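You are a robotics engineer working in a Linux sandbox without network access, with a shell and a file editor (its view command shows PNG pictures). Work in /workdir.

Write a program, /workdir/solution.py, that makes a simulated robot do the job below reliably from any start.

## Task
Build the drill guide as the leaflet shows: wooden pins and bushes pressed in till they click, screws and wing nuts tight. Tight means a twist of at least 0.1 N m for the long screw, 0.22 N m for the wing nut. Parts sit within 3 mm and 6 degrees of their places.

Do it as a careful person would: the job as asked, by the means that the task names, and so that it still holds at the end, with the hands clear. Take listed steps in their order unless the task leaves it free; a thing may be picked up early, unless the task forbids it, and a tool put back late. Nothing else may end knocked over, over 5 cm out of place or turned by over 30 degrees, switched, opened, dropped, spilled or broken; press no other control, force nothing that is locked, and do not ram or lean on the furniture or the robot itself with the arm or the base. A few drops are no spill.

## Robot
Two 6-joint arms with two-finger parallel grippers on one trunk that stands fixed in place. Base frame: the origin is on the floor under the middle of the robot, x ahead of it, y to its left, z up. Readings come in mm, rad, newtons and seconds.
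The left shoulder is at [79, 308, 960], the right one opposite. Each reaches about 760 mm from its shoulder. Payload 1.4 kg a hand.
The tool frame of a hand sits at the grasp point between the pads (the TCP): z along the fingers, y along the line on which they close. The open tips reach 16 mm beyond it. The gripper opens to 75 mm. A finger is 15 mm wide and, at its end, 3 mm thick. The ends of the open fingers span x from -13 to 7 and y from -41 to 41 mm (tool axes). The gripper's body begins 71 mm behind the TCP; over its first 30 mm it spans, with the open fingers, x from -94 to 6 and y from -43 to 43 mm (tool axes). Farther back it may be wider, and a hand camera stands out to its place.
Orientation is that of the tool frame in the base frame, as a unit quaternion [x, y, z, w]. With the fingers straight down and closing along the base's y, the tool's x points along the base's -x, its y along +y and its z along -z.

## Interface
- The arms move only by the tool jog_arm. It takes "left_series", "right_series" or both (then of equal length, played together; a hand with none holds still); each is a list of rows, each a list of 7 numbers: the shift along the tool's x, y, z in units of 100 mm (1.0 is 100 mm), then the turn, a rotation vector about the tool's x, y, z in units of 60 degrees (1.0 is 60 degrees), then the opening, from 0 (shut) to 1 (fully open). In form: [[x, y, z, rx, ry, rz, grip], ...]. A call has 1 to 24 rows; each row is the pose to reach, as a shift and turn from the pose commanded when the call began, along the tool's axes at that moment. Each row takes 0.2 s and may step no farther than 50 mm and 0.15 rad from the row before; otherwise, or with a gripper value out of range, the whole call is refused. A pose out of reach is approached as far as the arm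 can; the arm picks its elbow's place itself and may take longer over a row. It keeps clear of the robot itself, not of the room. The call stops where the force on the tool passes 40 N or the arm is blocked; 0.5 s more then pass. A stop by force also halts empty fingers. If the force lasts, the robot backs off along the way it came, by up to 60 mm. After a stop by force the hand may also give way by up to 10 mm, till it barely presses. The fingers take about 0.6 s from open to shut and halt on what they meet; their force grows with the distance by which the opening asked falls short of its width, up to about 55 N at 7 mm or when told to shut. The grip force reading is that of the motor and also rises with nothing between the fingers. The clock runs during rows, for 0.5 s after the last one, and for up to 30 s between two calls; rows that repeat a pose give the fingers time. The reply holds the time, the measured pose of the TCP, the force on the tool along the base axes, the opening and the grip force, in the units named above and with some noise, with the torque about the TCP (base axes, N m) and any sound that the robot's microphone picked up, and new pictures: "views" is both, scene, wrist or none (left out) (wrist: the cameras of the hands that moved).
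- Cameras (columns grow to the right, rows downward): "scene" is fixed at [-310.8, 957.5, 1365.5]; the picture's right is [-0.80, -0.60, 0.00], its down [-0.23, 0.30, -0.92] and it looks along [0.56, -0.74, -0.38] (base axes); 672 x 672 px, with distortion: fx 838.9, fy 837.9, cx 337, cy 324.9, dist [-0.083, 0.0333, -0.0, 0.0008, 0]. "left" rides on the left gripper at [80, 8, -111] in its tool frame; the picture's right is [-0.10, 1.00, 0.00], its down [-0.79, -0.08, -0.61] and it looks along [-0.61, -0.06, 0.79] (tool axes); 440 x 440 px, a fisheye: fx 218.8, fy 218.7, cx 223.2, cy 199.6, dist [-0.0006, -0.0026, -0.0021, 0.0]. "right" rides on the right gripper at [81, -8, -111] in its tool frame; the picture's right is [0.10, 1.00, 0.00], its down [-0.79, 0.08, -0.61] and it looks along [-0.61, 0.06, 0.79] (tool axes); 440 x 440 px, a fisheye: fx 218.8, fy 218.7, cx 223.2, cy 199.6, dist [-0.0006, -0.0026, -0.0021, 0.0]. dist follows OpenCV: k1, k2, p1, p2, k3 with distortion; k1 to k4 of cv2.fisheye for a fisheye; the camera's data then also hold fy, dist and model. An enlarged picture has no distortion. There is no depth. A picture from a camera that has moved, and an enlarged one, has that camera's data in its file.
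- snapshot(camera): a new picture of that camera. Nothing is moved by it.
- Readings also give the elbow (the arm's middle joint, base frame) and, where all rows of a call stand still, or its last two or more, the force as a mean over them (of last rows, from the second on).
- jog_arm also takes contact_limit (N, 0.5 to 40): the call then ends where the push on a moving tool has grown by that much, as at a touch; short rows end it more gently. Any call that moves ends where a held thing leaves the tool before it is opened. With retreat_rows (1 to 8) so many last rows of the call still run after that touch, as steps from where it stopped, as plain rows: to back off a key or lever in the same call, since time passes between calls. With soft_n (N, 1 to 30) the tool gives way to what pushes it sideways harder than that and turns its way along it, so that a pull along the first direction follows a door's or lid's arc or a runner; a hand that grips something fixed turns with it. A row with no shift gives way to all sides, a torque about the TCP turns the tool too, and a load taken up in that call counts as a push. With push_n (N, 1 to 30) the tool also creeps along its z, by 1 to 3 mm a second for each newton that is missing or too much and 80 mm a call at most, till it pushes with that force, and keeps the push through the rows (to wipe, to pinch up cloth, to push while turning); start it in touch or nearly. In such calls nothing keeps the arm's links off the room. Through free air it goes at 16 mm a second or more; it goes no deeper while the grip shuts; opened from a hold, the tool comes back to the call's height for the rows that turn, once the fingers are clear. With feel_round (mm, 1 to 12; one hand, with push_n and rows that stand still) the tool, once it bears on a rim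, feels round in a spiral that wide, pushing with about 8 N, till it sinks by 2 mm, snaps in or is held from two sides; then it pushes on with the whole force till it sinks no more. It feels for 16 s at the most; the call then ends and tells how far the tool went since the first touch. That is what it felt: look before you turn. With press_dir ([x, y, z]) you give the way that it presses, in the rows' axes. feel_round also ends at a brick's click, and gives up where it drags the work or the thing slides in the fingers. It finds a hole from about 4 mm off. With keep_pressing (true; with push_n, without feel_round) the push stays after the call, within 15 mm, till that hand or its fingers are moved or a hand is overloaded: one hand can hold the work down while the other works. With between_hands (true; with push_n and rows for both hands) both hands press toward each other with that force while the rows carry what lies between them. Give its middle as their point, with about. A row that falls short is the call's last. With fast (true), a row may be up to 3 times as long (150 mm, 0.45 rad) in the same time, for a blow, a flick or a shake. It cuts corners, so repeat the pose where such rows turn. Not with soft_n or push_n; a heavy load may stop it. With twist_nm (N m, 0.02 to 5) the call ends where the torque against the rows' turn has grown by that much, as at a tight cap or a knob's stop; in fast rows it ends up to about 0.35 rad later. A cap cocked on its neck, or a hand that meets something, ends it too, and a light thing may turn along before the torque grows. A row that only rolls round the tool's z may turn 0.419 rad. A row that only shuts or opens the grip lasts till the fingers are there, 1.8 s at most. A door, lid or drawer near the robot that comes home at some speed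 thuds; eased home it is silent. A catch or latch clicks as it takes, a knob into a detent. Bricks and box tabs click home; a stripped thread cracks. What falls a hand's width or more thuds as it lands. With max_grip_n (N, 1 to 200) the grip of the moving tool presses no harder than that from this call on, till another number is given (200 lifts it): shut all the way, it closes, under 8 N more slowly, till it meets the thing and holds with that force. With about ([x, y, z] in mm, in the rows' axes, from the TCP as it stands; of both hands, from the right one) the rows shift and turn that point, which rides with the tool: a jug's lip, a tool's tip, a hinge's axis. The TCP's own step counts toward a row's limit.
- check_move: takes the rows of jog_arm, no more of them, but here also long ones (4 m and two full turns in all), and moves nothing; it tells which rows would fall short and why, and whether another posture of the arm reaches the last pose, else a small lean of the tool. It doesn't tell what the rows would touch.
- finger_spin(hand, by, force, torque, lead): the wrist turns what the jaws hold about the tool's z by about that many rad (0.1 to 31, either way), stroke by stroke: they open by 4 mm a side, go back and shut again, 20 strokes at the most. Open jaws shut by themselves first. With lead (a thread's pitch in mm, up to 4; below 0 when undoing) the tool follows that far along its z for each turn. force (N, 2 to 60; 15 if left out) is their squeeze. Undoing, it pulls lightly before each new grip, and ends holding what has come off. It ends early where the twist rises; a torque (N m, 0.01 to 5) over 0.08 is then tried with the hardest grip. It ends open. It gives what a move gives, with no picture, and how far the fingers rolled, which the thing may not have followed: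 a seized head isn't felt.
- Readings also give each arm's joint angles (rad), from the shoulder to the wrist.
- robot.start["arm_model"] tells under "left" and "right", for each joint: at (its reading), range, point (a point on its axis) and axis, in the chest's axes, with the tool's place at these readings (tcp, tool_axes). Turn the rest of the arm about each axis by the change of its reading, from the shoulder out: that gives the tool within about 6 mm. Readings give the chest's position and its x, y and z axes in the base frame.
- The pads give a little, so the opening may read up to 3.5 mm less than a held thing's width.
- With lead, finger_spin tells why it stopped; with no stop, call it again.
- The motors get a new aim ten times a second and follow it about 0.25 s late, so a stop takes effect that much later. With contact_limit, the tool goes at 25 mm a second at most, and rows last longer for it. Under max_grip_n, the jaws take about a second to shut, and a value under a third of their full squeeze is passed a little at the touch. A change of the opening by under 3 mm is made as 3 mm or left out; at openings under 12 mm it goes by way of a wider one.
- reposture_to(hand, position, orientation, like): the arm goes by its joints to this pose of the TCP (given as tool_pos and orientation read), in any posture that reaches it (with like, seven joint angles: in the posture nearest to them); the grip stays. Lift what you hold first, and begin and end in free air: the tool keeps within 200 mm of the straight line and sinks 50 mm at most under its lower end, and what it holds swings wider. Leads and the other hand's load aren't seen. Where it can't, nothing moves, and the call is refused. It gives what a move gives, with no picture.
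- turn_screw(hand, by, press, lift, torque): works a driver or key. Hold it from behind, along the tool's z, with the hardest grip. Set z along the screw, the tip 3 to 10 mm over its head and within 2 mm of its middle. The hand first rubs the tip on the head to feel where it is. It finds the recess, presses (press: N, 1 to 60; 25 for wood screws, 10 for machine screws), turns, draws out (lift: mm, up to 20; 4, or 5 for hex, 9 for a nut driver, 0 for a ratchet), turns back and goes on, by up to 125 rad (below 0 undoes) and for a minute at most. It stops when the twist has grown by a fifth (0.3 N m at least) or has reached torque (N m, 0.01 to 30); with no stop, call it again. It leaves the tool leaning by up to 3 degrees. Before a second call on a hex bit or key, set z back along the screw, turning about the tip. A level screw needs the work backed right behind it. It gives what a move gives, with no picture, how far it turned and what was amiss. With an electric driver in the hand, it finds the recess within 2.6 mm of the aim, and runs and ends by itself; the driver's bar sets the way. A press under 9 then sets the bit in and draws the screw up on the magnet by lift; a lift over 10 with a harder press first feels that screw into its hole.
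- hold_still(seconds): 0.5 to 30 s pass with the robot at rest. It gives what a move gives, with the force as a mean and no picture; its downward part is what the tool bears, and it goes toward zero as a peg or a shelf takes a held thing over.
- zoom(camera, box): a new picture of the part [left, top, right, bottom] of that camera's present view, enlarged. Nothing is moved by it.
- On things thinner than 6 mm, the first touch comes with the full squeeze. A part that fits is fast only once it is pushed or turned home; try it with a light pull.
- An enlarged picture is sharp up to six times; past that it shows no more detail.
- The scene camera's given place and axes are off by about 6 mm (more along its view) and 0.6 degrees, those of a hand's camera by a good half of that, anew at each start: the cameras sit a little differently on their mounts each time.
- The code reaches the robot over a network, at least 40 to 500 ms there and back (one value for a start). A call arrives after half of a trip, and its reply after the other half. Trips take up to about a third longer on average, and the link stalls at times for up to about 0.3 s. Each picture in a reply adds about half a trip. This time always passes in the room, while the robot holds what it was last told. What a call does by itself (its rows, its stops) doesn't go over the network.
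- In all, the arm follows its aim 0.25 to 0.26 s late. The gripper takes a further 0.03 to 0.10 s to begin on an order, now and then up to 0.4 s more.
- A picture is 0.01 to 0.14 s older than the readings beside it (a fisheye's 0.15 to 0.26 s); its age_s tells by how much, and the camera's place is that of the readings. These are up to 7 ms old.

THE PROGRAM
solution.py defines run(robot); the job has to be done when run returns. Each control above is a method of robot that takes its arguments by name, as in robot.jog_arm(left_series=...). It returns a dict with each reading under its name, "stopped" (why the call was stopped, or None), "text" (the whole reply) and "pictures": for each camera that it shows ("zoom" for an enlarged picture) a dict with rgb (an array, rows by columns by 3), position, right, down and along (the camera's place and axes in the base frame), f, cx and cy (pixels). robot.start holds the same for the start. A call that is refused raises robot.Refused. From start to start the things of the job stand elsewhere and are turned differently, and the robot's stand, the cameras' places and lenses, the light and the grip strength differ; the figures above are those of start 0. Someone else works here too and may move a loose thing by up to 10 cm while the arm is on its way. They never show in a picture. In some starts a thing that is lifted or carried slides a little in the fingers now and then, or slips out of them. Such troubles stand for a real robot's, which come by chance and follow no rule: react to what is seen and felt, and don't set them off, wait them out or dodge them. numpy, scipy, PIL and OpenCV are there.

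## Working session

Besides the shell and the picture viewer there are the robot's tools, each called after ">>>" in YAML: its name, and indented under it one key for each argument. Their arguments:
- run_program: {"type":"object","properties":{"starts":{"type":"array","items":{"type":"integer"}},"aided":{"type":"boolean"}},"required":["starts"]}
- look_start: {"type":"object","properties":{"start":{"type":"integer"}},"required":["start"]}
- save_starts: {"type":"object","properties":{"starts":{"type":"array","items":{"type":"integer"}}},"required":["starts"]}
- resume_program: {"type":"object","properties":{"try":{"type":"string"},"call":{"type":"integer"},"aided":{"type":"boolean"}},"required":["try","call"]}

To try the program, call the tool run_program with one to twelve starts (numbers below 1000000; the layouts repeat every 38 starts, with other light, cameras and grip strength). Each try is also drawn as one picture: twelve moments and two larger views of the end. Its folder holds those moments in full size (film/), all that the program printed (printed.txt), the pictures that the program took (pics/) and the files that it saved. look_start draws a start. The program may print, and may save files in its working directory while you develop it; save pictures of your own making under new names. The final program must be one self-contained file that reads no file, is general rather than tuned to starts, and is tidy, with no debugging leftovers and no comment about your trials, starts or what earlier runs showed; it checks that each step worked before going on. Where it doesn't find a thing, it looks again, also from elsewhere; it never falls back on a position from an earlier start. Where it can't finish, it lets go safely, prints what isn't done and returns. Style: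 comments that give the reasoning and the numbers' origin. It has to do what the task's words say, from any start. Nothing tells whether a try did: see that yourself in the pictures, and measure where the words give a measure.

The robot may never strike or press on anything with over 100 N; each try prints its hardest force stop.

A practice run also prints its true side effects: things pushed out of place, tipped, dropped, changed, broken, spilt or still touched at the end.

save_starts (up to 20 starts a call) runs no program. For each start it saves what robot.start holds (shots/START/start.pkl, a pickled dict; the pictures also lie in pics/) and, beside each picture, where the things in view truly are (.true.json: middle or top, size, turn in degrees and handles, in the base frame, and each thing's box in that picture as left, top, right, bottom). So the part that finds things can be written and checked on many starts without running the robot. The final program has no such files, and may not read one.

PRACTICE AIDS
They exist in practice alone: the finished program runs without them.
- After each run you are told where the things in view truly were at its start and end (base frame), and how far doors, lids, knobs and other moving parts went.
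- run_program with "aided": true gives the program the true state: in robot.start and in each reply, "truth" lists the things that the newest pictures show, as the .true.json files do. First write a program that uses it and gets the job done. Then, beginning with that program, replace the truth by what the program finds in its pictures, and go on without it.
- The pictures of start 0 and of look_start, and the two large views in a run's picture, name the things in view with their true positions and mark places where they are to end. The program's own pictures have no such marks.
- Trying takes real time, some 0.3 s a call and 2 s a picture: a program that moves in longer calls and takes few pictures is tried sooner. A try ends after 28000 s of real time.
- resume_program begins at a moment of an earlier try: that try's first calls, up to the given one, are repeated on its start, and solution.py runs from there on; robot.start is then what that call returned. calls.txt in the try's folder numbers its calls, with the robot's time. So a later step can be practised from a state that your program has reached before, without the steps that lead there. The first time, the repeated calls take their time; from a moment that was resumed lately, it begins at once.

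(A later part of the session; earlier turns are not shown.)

```bash
cd /workdir && awk '/^ *(39[0-9]|4[0-4][0-9]) /{p=1} /^ *449 /{p=0} p' runs/086_start112/log.txt | cut -c1-250 | tail -85; ls runs/086_start112/*.pk; ls runs/086_start107/*.pk; ls runs/086_start112/film
```

```text
406 jog_arm l n=2 [11.7, -0.2, 5.2, 0.0, 2.1, -0.1, 0.0] {} -> t=696.8 p=[510.5, -88.4, 795.1] F=[-1.2, -0.1, 14.1] T=[0.01, -0.12, 0.02] w=8.6/56.2 {"left joints allow a turn about the tool's z of": [1.92, -2.094], 'heard': 'snap'}
  NOTE [406] HEARD snap
  NOTE [406] lower [ 2.8 -2.1 18. ] 14.30
  NOTE [406] pushed [ -2.8   2.1 -18. ] 14.45
407 jog_arm l n=6 [-98.4, -0.8, -65.5, -0.6, -18.8, 1.1, 0.0] {} -> t=698.5 p=[513.0, -91.0, 800.9] F=[-1.3, 1.5, 0.1] T=[-0.04, -0.07, 0.0] w=8.6/55.8 {"left joints allow a turn about the tool's z of": [1.92, -2.094]}
408 jog_arm l n=3 [0.0, 0.0, 0.0, 0.0, 0.0, 0.0, 20.6] {} -> t=699.9 p=[512.1, -90.6, 800.3] F=[-2.0, 1.4, 0.3] T=[-0.06, -0.06, 0.0] w=20.6/0.0 {"left joints allow a turn about the tool's z of": [1.92, -2.094]}
409 jog_arm l n=8 [-17.1, -0.6, -20.8, 0.1, -0.8, -0.0, 20.6] {} -> t=702.1 p=[510.3, -89.0, 817.8] F=[0.5, 0.7, -2.0] T=[0.01, -0.02, -0.02] w=20.6/0.0 {"left joints allow a turn about the tool's z of": [1.92, -2.094]}
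410 zoom l
  NOTE [410] work pin 0.93 [-0.2 -2.3  0. ] -0.78 #55
  NOTE [410] high pin 0.91 [-0.1  0.3 -0.5] #56
  NOTE [410] DONE 1 pin t=702 cpu=97
  NOTE [410] plan fence [330.1 -85.5 752.4] 0 [(1.8, 'r', 27, True)]
411 jog_arm l n=24 [206.5, 206.9, -292.3, -14.7, 23.4, -29.1, 20.6] {} -> t=708.6 p=[421.7, 293.2, 943.1] F=[3.2, -0.6, 0.9] T=[-0.03, -0.01, 0.02] w=20.6/0.1 {"left joints allow a turn about the tool's z of": [1.92, -2.269]}
412 jog_arm l n=13 [146.9, 48.3, -58.7, -0.6, 10.9, -14.1, 20.6] {} -> t=711.8 p=[280.5, 373.1, 975.7] F=[2.0, 0.4, 0.7] T=[0.03, -0.02, 0.02] w=20.6/0.1 {"left joints allow a turn about the tool's z of": [1.92, -2.443]}
413 jog_arm r n=24 [-131.4, 266.8, 186.7, -19.3, -22.4, -88.2, 36.0] {} -> t=717.3 p=[383.8, -39.0, 786.7] F=[0.0, 0.1, 1.0] T=[-0.03, 0.06, -0.02] w=35.9/0.0 {"right joints allow a turn about the tool's z of": [3.142, -1.047]}
414 jog_arm r n=1 [0.0, -0.0, 0.0, -0.0, 0.0, 0.0, 36.0] {} -> t=718.0 p=[383.8, -39.0, 786.7] F=[-0.7, -0.7, 1.1] T=[-0.02, 0.02, 0.0] w=35.9/0.1 {"right joints allow a turn about the tool's z of": [3.142, -1.047]}
415 snapshot r
  NOTE [415] look fence 0.76 [-0.9  0.2  0.1] -179.95 #57
  NOTE [415] look plate 0.79 [-1.3 -1.2  0.3] -1.58 #58
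416 jog_arm r n=6 [7.4, 0.5, 16.3, -0.0, -0.0, -0.1, 36.0] {} -> t=720.0 p=[382.8, -38.6, 768.5] F=[-1.5, 0.0, 0.5] T=[-0.02, 0.01, -0.02] w=35.9/0.0 {"right joints allow a turn about the tool's z of": [3.142, -1.047]}
417 jog_arm r n=3 [-0.3, 0.8, 0.2, -0.2, -0.1, 0.0, 36.0] {} -> t=721.2 p=[382.4, -38.1, 768.5] F=[0.5, -1.1, 0.1] T=[-0.03, -0.01, 0.01] w=35.9/0.2 {"right joints allow a turn about the tool's z of": [3.142, -1.047]}
  NOTE [417] lower [-0.5 -0.1 -6.8] 0.00
418 jog_arm r n=2 [1.4, 0.3, 2.7, -0.1, 0.0, 0.0, 36.0] {} -> t=722.1 p=[383.0, -37.4, 766.1] F=[1.3, 0.4, 0.8] T=[-0.05, 0.06, -0.02] w=35.9/0.1 {"right joints allow a turn about the tool's z of": [3.142, -1.047]}
  NOTE [418] lower [-1.1 -0.8 -4.4] 0.35
419 jog_arm r n=2 [1.8, 0.7, 2.5, -0.1, 0.1, 0.1, 36.0] {} -> t=723.1 p=[382.1, -38.0, 764.2] F=[0.4, 0.1, 1.6] T=[0.01, 0.01, 0.02] w=35.9/0.0 {"right joints allow a turn about the tool's z of": [3.142, -1.047]}
  NOTE [419] lower [-0.2 -0.2 -2.5] 0.80
420 jog_arm r n=2 [1.4, 0.1, 2.6, -0.0, 0.0, 0.0, 36.0] {} -> t=724.1 p=[381.9, -38.0, 762.2] F=[0.9, -0.2, 2.5] T=[-0.04, 0.0, 0.01] w=35.9/0.0 {"right joints allow a turn about the tool's z of": [3.142, -1.047]}
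  NOTE [420] lower [-0.  -0.2 -0.5] 1.70
421 jog_arm r n=2 [0.7, -0.0, 1.2, -0.0, 0.0, 0.0, 36.0] {} -> t=725.0 p=[381.2, -38.5, 760.3] F=[0.4, -0.2, 2.2] T=[-0.06, 0.05, 0.01] w=35.9/0.1 {"right joints allow a turn about the tool's z of": [3.142, -1.047]}
  NOTE [421] lower [0.7 0.4 1.4] 1.40
422 jog_arm r n=3 [0.0, 0.0, 0.0, 0.0, 0.0, 0.0, 24.0] {} -> t=726.4 p=[381.5, -38.4, 760.1] F=[-1.6, -1.4, 1.6] T=[0.02, -0.07, -0.01] w=29.6/44.4 {"right joints allow a turn about the tool's z of": [3.142, -1.047]}
423 jog_arm r n=3 [0.0, 0.0, 0.0, 0.0, 0.0, 0.0, 0.0] {} -> t=727.6 p=[381.5, -38.3, 760.1] F=[-2.6, -1.5, 2.1] T=[0.03, -0.11, 0.06] w=29.5/56.0 {"right joints allow a turn about the tool's z of": [3.142, -1.047]}
  NOTE [423] grip 29.50 30 [1.  0.7 1.1] [-0.1 -0.3  0.3]
424 jog_arm r n=10 [-20.9, -3.8, -35.1, 0.8, -1.0, -0.5, 0.0] {} -> t=730.1 p=[380.8, -39.3, 788.4] F=[-0.6, -0.4, -3.0] T=[0.04, -0.05, 0.0] w=29.5/55.2 {"right joints allow a turn about the tool's z of": [3.142, -1.047]}
425 jog_arm r n=16 [-7.0, -98.0, -38.2, 0.9, 0.1, 0.4, 0.0] {} -> t=734.0 p=[480.1, -44.6, 829.2] F=[-3.5, -0.7, -1.4] T=[-0.03, -0.04, -0.02] w=29.5/55.2 {"right joints allow a turn about the tool's z of": [3.142, -0.873]}
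426 snapshot r
  NOTE [426] in hand fence 0.78 [ 0.  -0.1 -0.5] [ 0.  -0.1  0. ] #59
  NOTE [426] work fence 0.80 [-0.2 -0.9  0. ] -0.76 #60
427 jog_arm r n=8 [2.7, -41.0, 1.1, 0.0, -0.0, -0.0, 0.0] {} -> t=736.4 p=[520.6, -45.6, 827.0] F=[-5.2, -1.6, -2.0] T=[-0.04, -0.01, -0.02] w=29.5/55.5 {"right joints allow a turn about the tool's z of": [0.873, -0.873]}
428 jog_arm r n=3 [4.4, -0.2, 4.5, 0.1, 0.3, 0.2, 0.0] {} -> t=737.6 p=[522.0, -47.0, 822.7] F=[0.4, 0.9, -0.5] T=[-0.05, 0.03, -0.06] w=29.5/55.4 {"right joints allow a turn about the tool's z of": [1.222, -0.873]}
429 jog_arm r n=3 [0.6, 1.0, -0.3, -0.2, 0.1, 0.2, 0.0] {} -> t=738.7 p=[521.1, -47.3, 821.2] F=[-1.3, -0.5, 0.4] T=[-0.01, -0.03, 0.01] w=29.5/55.4 {"right joints allow a turn about the tool's z of": [1.047, -0.873]}
  NOTE [429] lower [-0.3 -0.5 -6.5] 0.00
430 jog_arm r n=2 [1.6, 0.2, 2.6, -0.0, 0.1, 0.0, 0.0] {} -> t=739.7 p=[519.7, -48.1, 818.1] F=[0.5, 0.4, -0.2] T=[-0.07, 0.02, -0.01] w=29.5/55.4 {"right joints allow a turn about the tool's z of": [3.316, -0.873]}
  NOTE [430] lower [ 1.1  0.3 -3.4] -0.30
431 jog_arm r n=2 [1.1, -0.8, 2.8, 0.2, -0.0, -0.1, 0.0] {} -> t=740.7 p=[520.8, -47.3, 817.2] F=[0.1, 0.7, -0.3] T=[-0.05, 0.03, -0.01] w=29.5/55.2 {"right joints allow a turn about the tool's z of": [3.316, -0.873]}
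  NOTE [431] lower [ 0.1 -0.4 -2.5] -0.10
432 jog_arm r n=2 [1.6, -0.0, 2.6, 0.0, 0.1, 0.0, 0.0] {} -> t=741.6 p=[520.9, -47.5, 814.6] F=[-0.6, 0.0, -0.6] T=[-0.07, 0.04, -0.01] w=29.5/55.2 {"right joints allow a turn about the tool's z of": [3.316, -0.873]}
  NOTE [432] lower [-0.  -0.2  0.1] -0.40
433 jog_arm r n=2 [1.5, 0.0, 2.6, -0.0, 0.0, 0.0, 0.0] {} -> t=742.6 p=[520.9, -47.3, 812.3] F=[-2.7, -1.5, -0.1] T=[0.0, 0.01, -0.01] w=29.5/55.8 {"right joints allow a turn about the tool's z of": [3.316, -0.873]}
  NOTE [433] lower [-0.1 -0.4  2.4] 0.10
434 jog_arm r n=2 [1.6, 0.0, 2.6, -0.0, 0.0, 0.0, 0.0] {} -> t=743.6 p=[521.6, -47.3, 807.6] F=[10.8, 4.6, -1.4] T=[-0.05, 0.12, 0.02] w=29.5/55.3 {"right joints allow a turn about the tool's z of": [3.316, -0.873], 'heard': 'thud, thud'}
  NOTE [434] HEARD thud, thud
  NOTE [434] lower [-0.7 -0.4  7.1] -1.20
435 jog_arm r n=2 [2.4, 0.5, 4.4, -0.1, 0.1, 0.1, 0.0] {} -> t=744.5 p=[521.6, -47.6, 804.0] F=[0.8, 0.6, -0.7] T=[-0.05, 0.07, -0.02] w=29.5/55.3 {"right joints allow a turn about the tool's z of": [3.316, -0.873]}
  NOTE [435] lower [-0.7 -0.  10.7] -0.50
436 jog_arm r n=2 [2.2, 0.5, 4.5, -0.1, 0.0, 0.0, 0.0] {} -> t=745.5 p=[521.4, -47.7, 798.6] F=[0.3, 1.3, -0.4] T=[-0.04, 0.07, -0.03] w=29.5/55.0 {"right joints allow a turn about the tool's z of": [3.316, -0.873]}
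  NOTE [436] lower [-0.5  0.1 16.1] -0.20
437 jog_arm r n=2 [2.1, 0.3, 4.5, -0.1, -0.0, 0.0, 0.0] {} -> t=746.5 p=[521.5, -47.4, 794.8] F=[0.2, -0.5, 0.8] T=[-0.02, 0.08, -0.03] w=29.5/55.4 {"right joints allow a turn about the tool's z of": [3.316, -0.873]}
  NOTE [437] lower [-0.6 -0.2 19.9] 1.00
438 jog_arm r n=2 [2.3, 0.3, 4.4, -0.1, 0.0, 0.0, 0.0] {} -> t=747.5 p=[521.3, -47.7, 789.5] F=[-2.4, -0.5, -0.8] T=[-0.06, 0.04, -0.01] w=29.5/55.8 {"right joints allow a turn about the tool's z of": [3.316, -0.873]}
  NOTE [438] lower [-0.3  0.2 25.2] -0.60
439 jog_arm r n=2 [2.1, 0.2, 4.5, -0.0, -0.0, 0.0, 0.0] {} -> t=748.4 p=[521.5, -47.8, 784.5] F=[0.4, 0.5, 0.7] T=[-0.07, 0.05, -0.04] w=29.5/55.3 {"right joints allow a turn about the tool's z of": [3.316, -0.873]}
  NOTE [439] lower [-0.6  0.3 30.2] 0.90
440 jog_arm r n=2 [1.4, 0.3, 3.3, -0.1, -0.0, 0.0, 0.0] {} -> t=749.4 p=[521.1, -47.0, 782.3] F=[-3.5, -1.9, 0.5] T=[0.02, 0.03, 0.01] w=29.5/54.7 {"right joints allow a turn about the tool's z of": [3.316, -0.873]}
  NOTE [440] lower [-0.1 -0.5 32.4] 0.70
441 jog_arm r n=2 [0.9, 0.1, 1.0, -0.0, 0.1, 0.0, 0.0] {} -> t=750.4 p=[521.4, -47.4, 782.2] F=[0.2, 1.1, -0.1] T=[-0.04, 0.04, 0.01] w=29.5/55.8 {"right joints allow a turn about the tool's z of": [3.316, -0.873]}
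  NOTE [441] lower [-0.4 -0.1 32.5] 0.10
  NOTE [441] hop [ -0.   -0.2 -32.5] 32.45 [0. 0. 0.] [ 0.4  0.2 -0. ]
  NOTE [441] lower [ 0.   0.  32.5] 0.10
  NOTE [441] pushed [  0.    0.  -32.5] 32.45
442 jog_arm r n=3 [0.0, 0.0, 0.0, 0.0, 0.0, 0.0, 41.5] {} -> t=751.7 p=[521.4, -47.1, 782.3] F=[-3.3, -1.3, 0.1] T=[0.02, -0.02, 0.02] w=41.5/0.1 {"right joints allow a turn about the tool's z of": [3.316, -0.873]}
443 jog_arm r n=8 [-13.4, 0.7, -24.6, 0.1, 0.0, -0.2, 41.5] {} -> t=753.9 p=[519.9, -47.0, 801.7] F=[0.7, -0.5, -1.3] T=[0.04, -0.06, 0.03] w=41.5/0.1 {"right joints allow a turn about the tool's z of": [3.316, -0.873]}
444 snapshot r
  NOTE [444] work fence 0.69 [0.8 0.2 0. ] -0.64 #61
445 snapshot r
  NOTE [445] seek 0.42 [-0.3  0.   0.1] -0.64 #62
  NOTE [445] work fence 0.68 [0.1 0.1 0. ] -0.62 #63
  NOTE [445] high fence 0.82 [-0.6  0.2 -0.2] #64
  NOTE [445] DONE 2 fence t=754 cpu=100
  NOTE [445] plan plate [ 381.4 -140.1  769.6] 1 [(0.5, 'r', 21, True)]
446 jog_arm r n=5 [-3.4, 1.5, -6.6, -0.5, 0.2, 0.1, 41.5] {} -> t=756.8 p=[518.2, -47.2, 809.6] F=[-0.3, -1.0, -0.8] T=[0.02, -0.08, 0.01] w=41.5/0.1 {"right joints allow a turn about the tool's z of": [3.316, -0.873]}
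447 jog_arm r n=15 [46.2, 87.0, -8.3, 0.6, 6.0, 0.4, 60.0] {} -> t=760.4 p=[433.2, -93.4, 801.8] F=[2.5, 0.8, -0.9] T=[0.0, 0.04, 0.01] w=60.5/0.0 {"right joints allow a turn about the tool's z of": [3.316, -0.873]}
448 snapshot r
  NOTE [448] look plate 0.22 [10.8  1.   0. ] -0.41 #65
  NOTE [448] TROUBLE the plate is not where it was seen
runs/086_start112/s-1.pk
runs/086_start112/s0.pk
runs/086_start112/s1.pk
runs/086_start112/s2.pk
runs/086_start107/s-1.pk
runs/086_start107/s0.pk
runs/086_start107/s1.pk
00_0s.png
01_55s.png
02_102s.png
03_163s.png
04_262s.png
05_423s.png
06_583s.png
07_847s.png
08_989s.png
09_1227s.png
10_1439s.png
11_1740s.png
```

View /workdir/runs/086_start112/film.png

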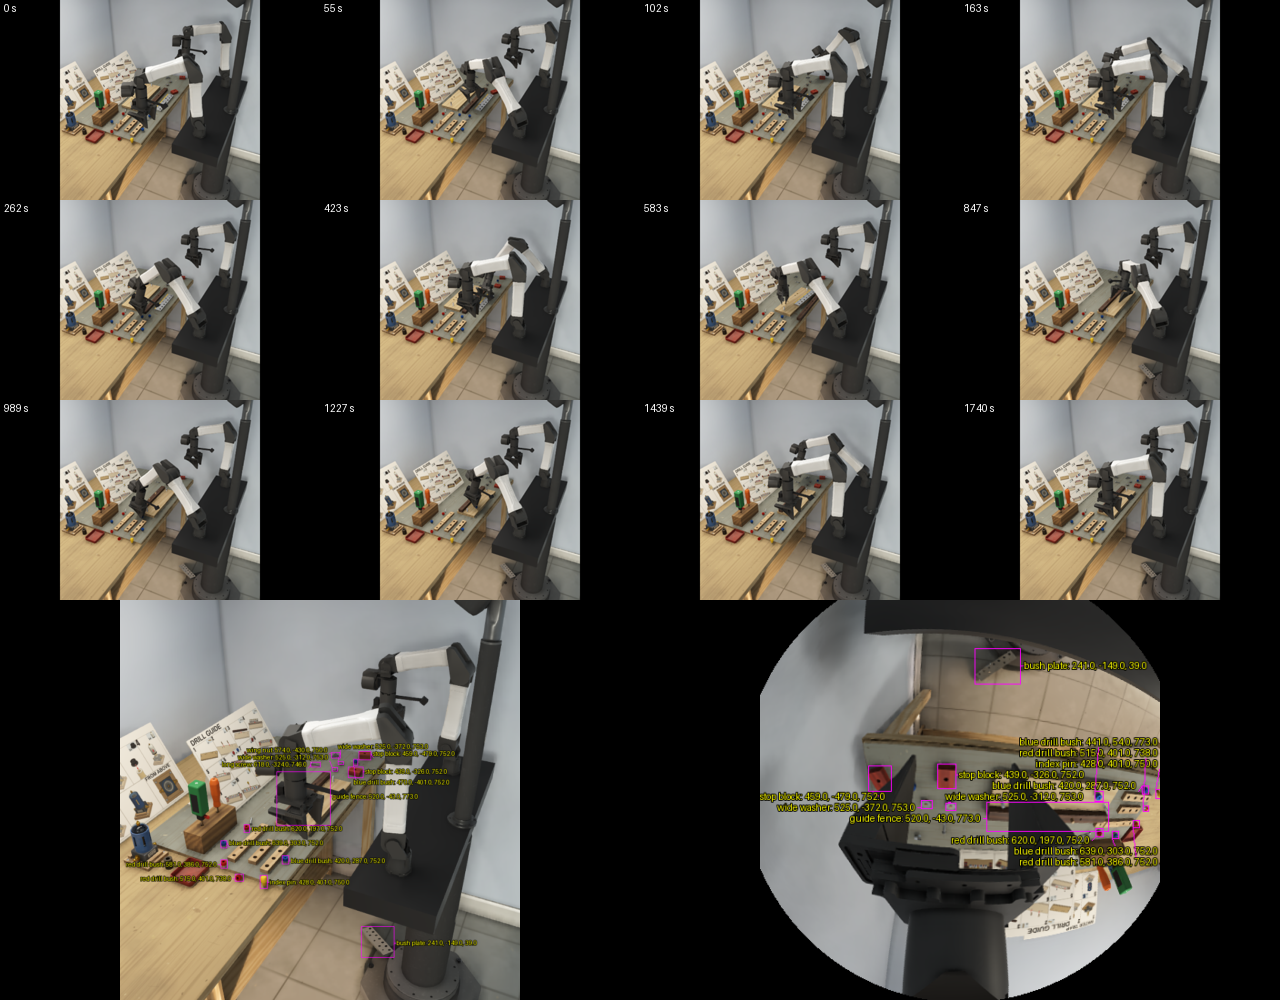

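```bash
cd /workdir && n=$(grep -n "plan fence" runs/086_start107/log.txt | tail -1 | cut -d: -f1); grep -n "plan fence\|HEARD thud\|pulled\|look plate\|look board" runs/086_start107/log.txt | cut -c1-160 | head -40; m=$(grep -n "DONE 1 pin" runs/086_start107/log.txt | cut -d: -f1); sed -n "$m,+45p" runs/086_start107/log.txt | sed 's/{"[a-z]* joints allow[^]]*\]//' | cut -c1-200
```

```text
292:  NOTE [204] look board 0.86 [ 0.3 -0.2 -0.8] -0.09 #12
298:  NOTE [209] pulled [-17.8   1.8   0. ] [ 1.9 -1.4 -4.1] 7.10 [3.3, 0.0, -0.6]
303:  NOTE [213] look board 0.86 [ 0.3 -0.8 -0.4] -3.00 #13
309:  NOTE [218] look board 0.75 [-3.4  1.7  0.1] -3.03 #14
315:  NOTE [223] pulled [-18.   2.   0.] [ 1.1  0.4 -1.9] 7.10 [9.2, -2.9, -2.5]
320:  NOTE [227] look board 0.70 [0.5 0.5 0. ] -0.60 #15
326:  NOTE [232] look plate 0.93 [ 0.3  0.8 -0.3] 176.03 #16
364:  NOTE [255] look plate 0.84 [-1.2  0.4  0.7] -0.45 #18
369:  NOTE [258] look plate 0.43 [ 3.3 -2.6 -0.5] 1.15 #20
401:  NOTE [278] look plate 0.68 [ 1.5 -6.9 -0.2] 0.56 #23
406:  NOTE [282] look board 0.66 [ 0.5 -1.3 -0. ] -0.57 #24
407:  NOTE [282] look plate 0.58 [ 1.5  8.2 -0.4] -0.30 #25
414:  NOTE [288] pulled [-52.2   5.3  -0. ] [ 0.3 -0.6 -2.8] 6.80 [1.9, -0.3, -3.2]
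419:  NOTE [292] look board 0.60 [-0.3 -0.   0. ] 8.65 #26
420:  NOTE [292] look plate 0.63 [-3.   8.5 -0.4] 10.39 #27
426:  NOTE [297] look board 0.80 [1.2 0.3 0.1] 8.60 #28
427:  NOTE [297] look plate 0.76 [ 1.2 -4.8 -1. ] 10.55 #29
434:  NOTE [303] pulled [-94.7   4.7  -0. ] [-0.6 -6.9 -3.9] 7.10 [3.5, -3.5, -0.6]
439:  NOTE [307] look board 0.69 [-1.4 -0.6  0.2] -8.16 #30
440:  NOTE [307] look plate 0.77 [-2.4 15.6 -1. ] -7.75 #31
445:  NOTE [311] look board 0.64 [-1.9 -0.2  0. ] -8.15 #32
446:  NOTE [311] look plate 0.66 [0.4 1.5 0.1] -8.35 #33
457:  NOTE [321] pulled [-68.4  10.3  -0. ] [ 0.6  1.5 -4.7] 7.10 [2.6, 0.1, -0.1]
462:  NOTE [325] look board 0.59 [ 0.9 -0.3  0.4] 3.62 #34
463:  NOTE [325] look plate 0.72 [-3.6 -0.5 -0. ] 4.93 #35
469:  NOTE [330] look board 0.79 [-0.1  0.6 -0.4] 3.40 #36
470:  NOTE [330] look plate 0.87 [ 0.7 -2.8  0.8] 4.55 #37
477:  NOTE [336] pulled [-26.4   1.   -0. ] [ 0.4 -3.3 -3. ] 7.10 [0.5, -2.1, -3.3]
482:  NOTE [340] look board 0.80 [ 0.1 -0.6 -0.1] -1.30 #38
483:  NOTE [340] look plate 0.86 [-0.9 -2.   0.6] -0.14 #39
488:  NOTE [344] look board 0.62 [-1.3 -1.2  0.5] -1.00 #40
489:  NOTE [344] look plate 0.76 [ 0.1  5.4 -0.2] -1.62 #41
496:  NOTE [350] pulled [-7.4  1.2  0. ] [ 2.1 -1.2 -2.9] 6.80 [2.4, -1.2, -1.4]
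501:  NOTE [354] look board 0.64 [1.3 0.3 0.6] -0.50 #42
502:  NOTE [354] look plate 0.65 [-1.5  0.1  0.1] -2.42 #43
750:  NOTE [489] plan fence [331.7 -94.6 752.4] 0 [(3.9, 'r', 21, True)]
754:  NOTE [491] look plate 0.75 [ 0.6 -0.1 -0.5] 0.81 #71
771:  NOTE [505] HEARD thud
772:  NOTE [505] plan fence [331.3 -93.8 752.2] 0 [(2.9, 'r', 27, True)]
776:  NOTE [507] look plate 0.82 [ 1.6 -1.5 -0.9] 0.60 #73
  NOTE [489] DONE 1 pin t=938 cpu=91
  NOTE [489] plan fence [331.7 -94.6 752.4] 0 [(3.9, 'r', 21, True)]
490 jog_arm r n=22 [101.3, 106.3, 7.8, -18.1, -4.5, -57.1, 36.0] {} -> t=945.1 p=[384.1, -52.7, 793.4] F=[-0.2, -1.3, 0.3] T=[-0.01, 0.03, -0.02] w=36.0/0.2 }
491 snapshot r
  NOTE [491] look fence 0.82 [-0.4  0.9 -0.2] 179.82 #70
  NOTE [491] look plate 0.75 [ 0.6 -0.1 -0.5] 0.81 #71
492 jog_arm r n=6 [4.6, -0.5, 17.6, 0.0, -0.0, -0.1, 36.0] {} -> t=947.7 p=[384.3, -51.5, 777.4] F=[-0.4, -1.0, 1.6] T=[0.01, -0.04, 0.02] w=36.0/0.3 }
493 jog_arm r n=3 [0.4, 1.3, 4.8, -0.4, -0.2, -0.0, 36.0] {} -> t=949.1 p=[378.4, -51.1, 771.8] F=[-2.8, -2.9, 3.4] T=[-0.05, 0.02, 0.0] w=36.0/0.9 }
494 jog_arm r n=3 [-1.0, -3.5, 0.0, 0.7, -0.2, -0.3, 36.0] {} -> t=950.5 p=[378.3, -50.5, 769.4] F=[-1.3, -0.4, 2.1] T=[0.02, 0.01, 0.02] w=36.0/0.7 }
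495 jog_arm r n=3 [-0.5, -3.5, -0.1, 0.8, -0.1, -0.2, 36.0] {} -> t=951.9 p=[379.2, -51.1, 769.5] F=[-2.3, -1.2, 1.5] T=[0.02, 0.01, 0.0] w=36.0/0.0 }
496 jog_arm r n=3 [-1.0, -2.7, 0.1, 0.6, -0.2, -0.2, 36.0] {} -> t=953.3 p=[379.0, -50.8, 769.1] F=[-1.0, -0.2, 2.2] T=[0.01, 0.07, 0.01] w=36.3/0.7 }
497 jog_arm r n=3 [-0.7, -2.9, 0.0, 0.6, -0.2, -0.2, 36.0] {} -> t=954.7 p=[379.3, -50.8, 768.1] F=[-0.6, 0.1, 1.1] T=[-0.02, 0.07, -0.03] w=36.3/1.1 }
  NOTE [497] lower [3.1 0.8 0.4] 0.00
498 jog_arm r n=3 [-0.7, -2.7, 0.1, 0.6, -0.2, -0.2, 36.0] {} -> t=956.1 p=[379.6, -51.0, 767.7] F=[-3.6, -2.8, 1.4] T=[0.09, -0.03, -0.01] w=36.3/1.7 }
499 jog_arm r n=3 [-0.9, -2.4, 0.1, 0.5, -0.2, -0.2, 36.0] {} -> t=957.5 p=[379.4, -51.4, 766.4] F=[-9.2, -4.5, 2.1] T=[0.07, 0.0, -0.04] w=36.3/1.6 }
500 jog_arm r n=3 [-1.9, -2.5, -1.7, 0.5, -0.3, -0.2, 36.0] {} -> t=958.9 p=[379.3, -51.2, 766.4] F=[-0.7, -0.8, 1.3] T=[-0.03, 0.13, -0.02] w=36.3/1.2 }
501 jog_arm r n=3 [-1.7, -2.7, -1.7, 0.6, -0.2, -0.2, 36.0] {} -> t=960.3 p=[379.4, -51.2, 766.3] F=[-1.5, 0.8, 0.4] T=[-0.04, 0.09, -0.03] w=36.3/1.5 }
502 jog_arm r n=3 [-1.7, -2.6, -1.7, 0.5, -0.2, -0.2, 36.0] {} -> t=961.8 p=[380.7, -50.5, 768.8] F=[-1.4, 0.1, 1.0] T=[-0.03, 0.18, 0.01] w=36.3/1.1 }
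503 jog_arm r n=3 [0.0, 0.0, 0.0, 0.0, 0.0, 0.0, 24.0] {} -> t=963.6 p=[374.7, -50.2, 769.1] F=[-2.3, 0.9, 2.1] T=[-0.02, 0.19, 0.0] w=23.2/6.9 }
  NOTE [503] grip 23.20 30 [ 0.3  1.7 -0.4] [-0.3  6.   0.2]
504 jog_arm r n=3 [0.0, 0.0, 0.0, 0.0, 0.0, 0.0, 36.0] {} -> t=965.2 p=[380.1, -48.5, 769.2] F=[-2.3, 0.1, 1.5] T=[-0.07, 0.16, -0.01] w=36.3/1.7 }
505 jog_arm r n=8 [0.6, 25.5, -21.3, -5.5, 1.9, 1.7, 36.0] {} -> t=967.6 p=[377.0, -49.6, 790.2] F=[-0.4, -0.3, -1.8] T=[0.05, 0.0, 0.03] w=36.0/0.2 , 'heard': 'thud'}
  NOTE [505] HEARD thud
  NOTE [505] plan fence [331.3 -93.8 752.2] 0 [(2.9, 'r', 27, True)]
506 jog_arm r n=9 [7.3, -3.3, 9.9, 0.2, -6.1, 0.3, 36.0] {} -> t=971.1 p=[383.2, -51.4, 785.3] F=[3.2, 2.8, 0.4] T=[-0.04, 0.09, -0.05] w=36.0/0.0 }
507 snapshot r
  NOTE [507] look fence 0.42 [ 9.8 -3.9  0. ] 179.72 #72
  NOTE [507] look plate 0.82 [ 1.6 -1.5 -0.9] 0.60 #73
  NOTE [507] TROUBLE the fence is not where it was seen
508 jog_arm r n=5 [-7.7, 0.4, -14.1, 0.3, -0.0, -0.2, 36.0] {} -> t=973.5 p=[380.6, -52.9, 794.4] F=[-0.3, 0.1, -1.6] T=[0.0, -0.02, 0.03] w=36.0/0.0 }
509 jog_arm r n=5 [-2.2, 3.1, -8.8, -0.4, 0.2, 0.2, 36.0] {} -> t=975.4 p=[378.5, -54.4, 803.3] F=[-1.1, -1.2, -0.5] T=[0.02, -0.06, 0.02] w=36.0/0.1 }
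510 jog_arm r n=20 [-27.3, -66.9, -43.5, 18.8, 14.6, 54.6, 75.0] {} -> t=980.2 p=[449.8, -47.2, 856.6] F=[-3.5, -1.5, 0.7] T=[0.04, -0.01, -0.01] w=75.0/0.1 }
511 snapshot r
512 jog_arm r n=24 [253.7, -129.4, -150.9, 1.4, 10.9, 29.5, 75.0] {} -> t=986.3 p=[287.6, -294.2, 977.4] F=[3.2, 2.1, 0.9] T=[0.03, -0.02, -0.02] w=75.0/0.0 }
513 jog_arm r n=4 [22.9, -9.8, -0.4, -0.1, 1.0, 2.5, 75.0] {} -> t=987.9 p=[264.4, -304.7, 979.6] F=[2.1, 0.6, 0.7] T=[0.03, -0.05, -0.04] w=75.0/0.0 }
514 jog_arm l n=24 [-174.2, -277.8, 84.9, 4.7, -9.8, 28.7, 75.0] {} -> t=993.6 p=[456.0, 105.3, 889.9] F=[-9.5, 5.9, -1.9] T=[0.01, -0.04, -0.06] w=75.0/0.0 }
515 jog_arm l n=7 [-26.1, -74.5, 37.6, 2.0, -1.8, 5.9, 75.0] {} -> t=995.8 p=[449.4, 25.9, 857.4] F=[-2.3, 2.8, -0.5] T=[-0.03, 0.0, -0.02] w=75.0/0.1 }
516 snapshot l
517 jog_arm l n=24 [257.8, 198.5, -178.5, -6.5, 9.8, -29.7, 75.0] {} -> t=1001.9 p=[330.2, 352.5, 973.1] F=[1.8, 0.3, 0.9] T=[-0.03, -0.01, 0.01] w=75.0/0.1 }
518 jog_arm l n=6 [48.0, 21.3, -8.5, -0.2, 1.8, -5.0, 75.0] {} -> t=1003.9 p=[283.7, 377.6, 979.5] F=[1.9, -0.5, 0.4] T=[0.02, 0.0, -0.01] w=75.0/0.1 }
519 jog_arm r n=24 [-208.4, 210.9, 68.1, -1.1, -11.9, -25.3, 75.0] {} -> t=1009.6 p=[467.0, -104.6, 888.8] F=[-1.5, -0.4, -1.0] T=[-0.04, 0.04, -0.03] w=75.0/0.0 }
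520 jog_arm r n=6 [-24.7, 39.0, 32.5, -0.7, -1.9, -4.2, 75.0] {} -> t=1011.6 p=[476.8, -58.9, 857.8] F=[-3.3, -2.4, -1.1] T=[-0.04, 0.05, 0.01] w=75.0/0.0 }
521 snapshot r
522 jog_arm r n=11 [56.1, -45.6, -2.9, 0.9, 2.2, 5.6, 75.0] {} -> t=1015.1 p=[449.6, -120.1, 850.3] F=[3.3, 2.3, -0.4] T=[0.0, 0.02, -0.03] w=75.0/0.0 }
523 snapshot r
  NOTE [523] seek 0.64 [ 0.1 -2.   0.3] -0.42 #74
```

```bash
cd /workdir && cat src/70_handling.py | head -260
```

```text
# ======================================================================================
# Taking and putting
# ======================================================================================

HOVER = 22.0  # mm over a grasp: the fingers do not hide the part yet
TIP = np.array([2.0, 0, 17])  # in the tool's frame: what touches first at a usual lean
SURE = 0.33  # the bare mat bears a part's edges out to 0.25 at the most
SURE_SLAB = 0.48  # the mat's edge and grain can pass for the long sides of a slab
SLABS = ("board", "fence", "plate")


def slab_fit(solid, T, views, cover=(), reach=3.0, pivot=None):
    return fit(solid, T, views, freedom((3 * X, 3 * Y, 0.4 * Z), (0.02 * Z,)), reach, cover, pivot)


def sight_slab(cell, slab, view, least):
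    """Updates a slab's pose from a picture. False where that bears out less than `least` of its edges."""
    cover = neighbours(cell, slab, slab.middle)

    def best(lengthwise, yaws, shifts):
        guesses = [slab.pose @ flat_pose(0, y, 0, yaw) for y in lengthwise for yaw in np.radians(yaws)]
        return slab_fit(slab.solid, search(slab.solid, guesses, [view], shifts, cover, most=200)[0], [view], cover)

    T, support = best([0], (-3, -1.5, 0, 1.5, 3), grid(10, 1.5))
    if support < 0.72:  # moved along its length, a slab still shows its long sides, and the plate most of its holes
        far = best(range(-96, 97, 32), range(-8, 9, 2), grid(22, 2))
        T, support = far if far[1] > support + 0.08 else (T, support)
    note("look", slab.kind, (view, slab.solid, T), support, place(T, slab.solid.middle) - slab.middle, np.degrees(heading(T[:3, 0])))
    if support > least:
        cell.move(slab, T)
    return support > least


def look_at(cell, arm, thing):
    """Updates a part's pose from close by. Returns how sure that is: 0 where it is not there."""
    thing.seems_higher = 0.0
    if thing.kind in SLABS:
        view = arm.snapshot()
        found = sight_slab(cell, thing, view, SURE_SLAB)
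        for rider in cell.on_board():  # the plate may creep on the board while that is drawn along
            if rider.kind == "plate" and rider is not thing and not rider.seat:
                sight_slab(cell, rider, view, 0.6)
        return float(found)
    if thing.seat:
        return float(measure(cell, arm, thing) is not None)
    view = arm.close_up(place(thing.pose, thing.solid.corners), 12)
    T, support, higher = recognise(cell, thing.kind, thing.middle, [view], view_grid(view, thing.middle, 9, 0.8, 0.55), thing)
    note("look", thing.kind, (view, thing.solid, shifted(T, higher * Z)), support, place(T, thing.solid.middle) - thing.middle, tilt_of(T), higher)
    if support < SURE:
        return 0.0
    thing.pose, thing.seems_higher = nearest_alike(thing.kind, T, thing.pose), higher
    return support


def come_down(arm, thing, goal, floor):
    """Lowers the open hand to a grasp. Returns that grasp as it turns out, or None where a finger lands on something.

    Where a pad has to meet the part very low, the part is thin or it has been missed, it feels for the
    floor. If that is lower than was thought, the part is that much farther along the ray it was seen on.
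    """
    ray, arm.free = unit(thing.middle - (arm.pose() @ arm.eye())[:3, 3]), arm.bearing()
    arm.follow(arm.line(shifted(goal, 4 * Z), 6))
    arm.trim(shifted(goal, 4 * Z), up=4.5, most=arm.free + 4.5)
    if arm.bearing() > arm.free + 4.5:
        return None
    room = place(goal, finger_points(arm.opening))[:, 2].min() - floor
    low = place(goal, 12 * Z)[2] - abs(goal[2, 1]) * arm.opening - floor < 6.5 or thing.kind == "screw" and room < 4
    feel = low or thing.kind == "washer" or thing.failures and room < 9 and thing.kind not in SLABS
    error = lower(arm, goal, room + 8 if feel else 0, 1.8) - room
    if arm.bearing() - arm.free < 1.8:
        arm.trim(goal, 1.5, 1.8)
        return goal
    note("floor", error, room)
    if error + room < -7:
        return None
    if error > -6:
        goal = shifted(goal, -error * (Z + trust_in_floor(ray) * ray / ray[2] * (1, 1, 0)))
    level = arm.pose()[2, 3] - goal[2, 3] + 0.7 if low else max(arm.pose()[2, 3] - goal[2, 3], 0)
    if np.hypot(*(goal - arm.pose())[:2, 3]) > 2 or not low:  # leaning fingers also skid forward as they touch
        arm.relax()
        arm.trim(shifted(goal, level * Z), 1.5, 1.5 if low else 1.0, 3 if low else 5, most=arm.free + 4.5)
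        if low:
            lower(arm, shifted(goal, level * Z), 3, 1.8, touching=True)
    return goal


def lower(arm, goal, depth, most, touching=False):
    """Goes down past `goal` by up to `depth`, holding its x and y, till something bears `most` N.

    Returns how far below the goal the tool has come. Unless it may be touching already, its
    first readings tell what force is read with nothing borne.
    """
    readings = [arm.bearing()]
    for _ in range(30):
        if not touching:
            arm.free = np.median(readings[:3])
        miss, load = goal[:3, 3] - arm.pose()[:3, 3], readings[-1] - arm.free
        sunk = miss[2] - FLEX * max(load, 0)
        note("lower", miss, load)
        if sunk > depth - 0.7 or load > most:
            break
        across = np.clip(miss * (0.7, 0.7, 0), -2, 2)
        # In free air a step of the aim goes straight down; in touch it has to be a straight force.
        stopped = (arm.nudge(push=min(1.5 + load / 3, 0.7 + most - load), wait=1) if load > 1.8
                   else arm.nudge(across - Z * min(depth - sunk + 0.5, 3.0 if sunk < 3 else 5.0), wait=1))
        if stopped:
            raise Trouble(f"the {arm.name} hand was stopped on its way down: {stopped}")
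        readings.append(arm.bearing())
    return sunk


def take(cell, thing, grasp):
    """Takes a part with a planned grasp. False where the part turns out to lie otherwise."""
    arm, expected = grasp.arm, thing.pose
    cell.travel(arm, shifted(grasp.pose, HOVER * Z), grasp.opening)
    if not look_at(cell, arm, thing):
        raise Lost(thing, "is not where it was seen")
    goal = thing.pose @ inverse(expected) @ grasp.pose
    if gap(goal, grasp.pose)[0] > 8 or gap(goal, grasp.pose)[1] > 0.12 or np.isinf(cramp(cell.obstacles(thing), arm, shifted(goal, 1.5 * Z), arm.opening)):
        return False
    goal = come_down(arm, thing, shifted(goal, thing.seems_higher * Z), floor_at(cell, thing.middle[None], thing)[0] + thing.seems_higher)
    before = arm.pose()
    # Shut in two steps, the fingers do not flick away a part that they have caught badly.
    width = 0 if goal is None else arm.grip(grasp.width - 6)
    if arm.opening and width > grasp.width - 4:
        width = arm.grip(0)
    note("grip", width, grasp.width, goal is not None and (inverse(goal) @ before)[:3, 3], (inverse(before) @ arm.pose())[:3, 3])
    if not grasp.width - 4 < width < grasp.width + 1.3:  # the pads give by up to 3.5 mm
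        thing.failures += 1
        let_go(cell, arm, grasp.opening)
        if thing.failures % 4 == 3 and not thing.seat:
            raise Lost(thing, "is not felt where it is seen")
        return False
    # The pads centre the part; along and across them it is where the hand came to rest.
    arm.held, arm.hold = thing, pose((inverse(blend(before, arm.pose(), 0.5)) @ goal)[:3, 3] * (1, 0, 1)) @ grasp.hold
    arm.span, arm.taken_from = width, goal @ grasp.hold
    arm.rise(26)
    if thing.seat and arm.bearing() - arm.free < -5:
        arm.follow([before])
        let_go(cell, arm, grasp.opening)
        raise Trouble(f"the {thing.kind} does not come out of its seat")
    thing.seat = None
    return True


def let_go(cell, arm, opening):
    """Opens the fingers and gets clear. If one is under the part, it is first drawn out like a spatula."""
    arm.relax()
    under = abs(arm.pose()[2, 1]) > 0.7
    thing, arm.held = arm.held, None
    if thing and (under or thing.kind == "screw"):  # let go from the full squeeze, these spring out sideways
        for width, force in ((0, 12), (0, 3), (arm.span + 5.5, 200)):
            arm.grip(width, max_grip_n=force)
    if not (thing and under):
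        arm.grip(opening)
    if thing:
        thing.pose = arm.pose() @ arm.hold
    if under:
        steps = [shifted(arm.pose(), unit(arm.pose()[:3, 2] * (1, 1, 0)) * -way) for way in range(4, 25, 4)]
        arm.follow([T for T in steps if arm.slack(T) > 0])
    arm.rise(HOVER - 2)


def put_down(cell, arm, target, opening):
    """Sets the held part down on a level top, by touch. One that has slipped may hang lower than is known."""
    thing = arm.held
    doubt = 14 * thing.lost
    cell.travel(arm, shifted(target @ inverse(arm.hold), (10 + doubt) * Z))
    if not thing.lost:
        look_in_hand(arm, arm.snapshot() if thing.kind in SLABS else arm.close_up(place(arm.pose() @ arm.hold, thing.solid.corners), 12))
    goal = target @ inverse(arm.hold)
    arm.follow(arm.line(shifted(goal, (4 + doubt) * Z), 3))
    lower(arm, goal, 10 + doubt, 2.2 + WEIGHTS.get(thing.kind, 0))
    let_go(cell, arm, opening)
    if thing.kind in RIGHTS_ITSELF and tilt_of(thing.pose) < 35:
        thing.pose = swung(thing.pose, thing.pose[:3, 3], unit(np.cross(thing.pose[:3, 2], Z)) * np.radians(tilt_of(thing.pose)))
    thing.pose = let_down(cell, thing.kind, shifted(thing.pose, Z * (target - thing.pose)[2, 3]), thing)


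def look_in_hand(arm, view, afresh=True):
    """Updates the hold from a picture, and returns how well that bears it out.

    afresh: the part has been carried, so it may have slid down or turned between the pads.
    """
    solid, T = arm.held.solid, view.tool @ arm.hold
    closing, pad = view.tool[:3, 1], place(view.tool, 11 * Z)
    level = unit(np.cross(closing, Z))
    # Seen end on, a part hardly shows its tilt: fit after fit would let that drift if it were left as free.
    shifts, tilt = ((2 * Z, 2.5 * unit(pad - view.eye)), 0.015) if afresh else ((), 0.004)
    free = freedom((*shifts, 0.6 * level, 0.5 * closing), (tilt * closing, tilt * level, 0.02 * Z))
    guesses = [(T, 0)]
    if afresh:
        # Of the slides between the pads that look alike, the likeliest: 3 mm up or down are as likely as 1.4 mm level.
        upward = unit(np.cross(place(T, solid.middle) - view.eye, closing))
        slide = 3 ** 2 * upward[2] * Z + 1.4 ** 2 * (upward @ level) * level
        slides = np.array([up * slide / np.sqrt(slide @ upward) + side * closing
                           for up in np.arange(-2.4, 2.5, 0.16) for side in (-1, -0.5, 0, 0.5, 1)])
        guesses += [(search(solid, [swung(T, pad, closing * angle)], [view], slides, most=200)[0], 0.02 + 0.6 * abs(angle))
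                    for angle in (0, -0.06, 0.06, -0.13, 0.13)]
    elif arm.held.kind == "screw" and abs(T[:3, 2] @ unit(pad - view.eye)) < 0.9:
        # Held by its head, it swings between the pads at a touch of its tip.
        pad = place(T, Z * place(inverse(T), place(view.tool, 14 * Z))[2])
        guesses += [(swung(T, pad, closing * angle), 0.02 + 0.1 * abs(angle)) for angle in np.linspace(-0.3, 0.3, 16)]
    fits = [(*fit(solid, guess, [view], free, 1.2 if afresh else 0.6, pivot=pad), doubt) for guess, doubt in guesses]
    T, support, _ = max(fits, key=lambda result: result[1] - result[2])
    note("in hand", arm.held.kind, (view, solid, T), support, (T - view.tool @ arm.hold)[:3, 3], np.degrees(turn_vector(inverse(arm.hold) @ inverse(view.tool) @ T)))
    if afresh and support < SURE:
        raise Lost(arm.held, "does not sit in the fingers as it was taken")
    arm.hold = inverse(view.tool) @ T
    return support
```

```bash
cd /workdir && sed -n '/def anchor/,$p' src/30_arm.py
```

```text
    def anchor(self):
        """Makes the present pose the commanded one, where that is no longer known."""
        try:
            self.call("reposture_to", hand=self.name, position=self.read("tool_pos"),
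                      orientation=self.read("orientation"), like=self.read("joint angles"))
            self.adrift = False
        except self.robot.Refused:  # too close to the robot's own body
            self.adrift = True
        self.aim = self.read_pose()

    def aim_for(self, T, push=0.0):
        """What to aim at for the tool to be at T and to push down there (N)."""
        q = self.joints(T)
        return chain(q - levers(q) @ Z * push / STIFFNESS)[-1]

    def line(self, goal, step=20.0, swing=0.12):
        start = self.pose()
        distance, angle = gap(start, goal)
        count = int(np.ceil(max(distance / step, angle / swing, 1)))
        return [blend(start, goal, (i + 1) / count) for i in range(count)]

    def follow(self, poses, wait=2, **options):
        """Runs through poses, bearing what is held. The rows of waiting let the arm come to rest."""
        weight = WEIGHTS.get(self.held.kind, 0) if self.held else 0
        aims = [self.aim_for(T, -weight) for T in poses]
        return self.send(aims + aims[-1:] * wait, **options)

    def aim_moved(self, shift, push=0.0):
        """The aim moved on by a shift (mm) and by more downward push (N).

        Sideways shifts go mostly to the soft wrist joints: the friction of shoulder and elbow
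        would swallow them, and in touch they then change the downward push least.
        """
        arms = levers(joints_for(self.read_pose()))
        yields = arms / STIFFNESS[:, None]
        force = np.linalg.solve(arms.T @ yields, np.multiply(shift, (1, 1, 0)) / 1000) - push * Z
        return chain(joints_for(shifted(self.aim, Z * shift[2])) + yields @ force)[-1]

    def nudge(self, shift=(0, 0, 0), push=0.0, rows=1, wait=2):
        goal = self.aim_moved(shift, push)
        return self.send([blend(self.aim, goal, min((i + 1) / rows, 1)) for i in range(rows + wait)])

    def wiggle(self, *radii, swing=0.0):
        """Circles the aim round its place, and turns it to and fro (rad). In touch, 4 mm are a sideways force of 1 N."""
        aims = [self.aim_moved(point) for radius in radii for point in circle(radius, 0, count=6)]
        yaws = np.linspace(0.5, 1, len(aims)) * swing * np.sin(np.arange(1, len(aims) + 1) * 2 * np.pi / 5)
        return self.send([swung(aim, aim[:3, 3], yaw * Z) for aim, yaw in zip(aims, yaws)] + [self.aim] * 2)

    def trim(self, goal, across=0.6, up=1.5, tries=5, most=np.inf):
        """Takes out the few mm by which friction and sag leave the tool off a pose, unless it bears over `most` N."""
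        for _ in range(tries):
            miss = goal[:3, 3] - self.pose()[:3, 3]
            off = np.array([np.hypot(*miss[:2]) > across] * 2 + [abs(miss[2]) > up])
            if not off.any() or self.bearing() > most or self.nudge(np.clip(miss * off * 0.9, -6, 6)):
                break

    def rise(self, height):
        """Straight up, slowly, as the fingers or the part may still be between things. Friction swallows the first 5 mm."""
        steps = [shifted(self.pose(), Z * dz) for dz in np.arange(height + 5, 1, -4.0)[::-1]]
        self.follow([T for T in steps if self.slack(T) > 0] or [self.pose()])

    def relax(self):
        """Takes the push off, so that the arm does not spring when it lets go, but stays in touch."""
        load = self.bearing() - self.free
        if load > 2:
            rest, rows = shifted(self.read_pose(), Z * FLEX * (load - 1)), int(load / 4) + 2
            self.send([blend(self.aim, rest, min((i + 1) / rows, 1)) for i in range(rows + 1)])

    def bearing(self):
        """The upward force on the tool. It is good to about 1 N; the sideways ones are not."""
        return self.read("contact_force")[2]

    def twist(self):
        """The torque (N m) of the roll joint. Its lag behind the aim tells that better than the reading."""
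        return STIFFNESS[5] * turn_vector(inverse(self.read_pose()) @ self.aim)[2]

    def grip(self, opening, **options):
        """Moves the fingers alone and returns the opening that they reach."""
        self.opening = float(np.clip(opening, 0, 75))
        self.jog([[0.0] * 6 + [self.opening / 75]] * 3, **options)
        return self.width()

    # ---- looking

    def snapshot(self):
        return View(self, self.robot.snapshot(camera=self.name)["pictures"][self.name])

    def close_up(self, points, margin=6.0):
        """An enlarged picture that holds the given points, with a margin in mm."""
        local = place(inverse(self.pose() @ self.eye()), np.atleast_2d(points))
        pixels = project(self.lens, local)
        half = np.ptp(pixels, axis=0).max() / 2 + margin * self.lens["f"] / np.linalg.norm(local, axis=1).min()
        half = np.clip(half, 37, 150)  # a box of 74 px is the sixfold enlargement
        centre = np.clip((pixels.min(0) + pixels.max(0)) / 2, half, 439 - half)
        box = np.r_[centre - half, centre + half].tolist()
        return View(self, self.robot.zoom(camera=self.name, box=box)["pictures"]["zoom"])
```

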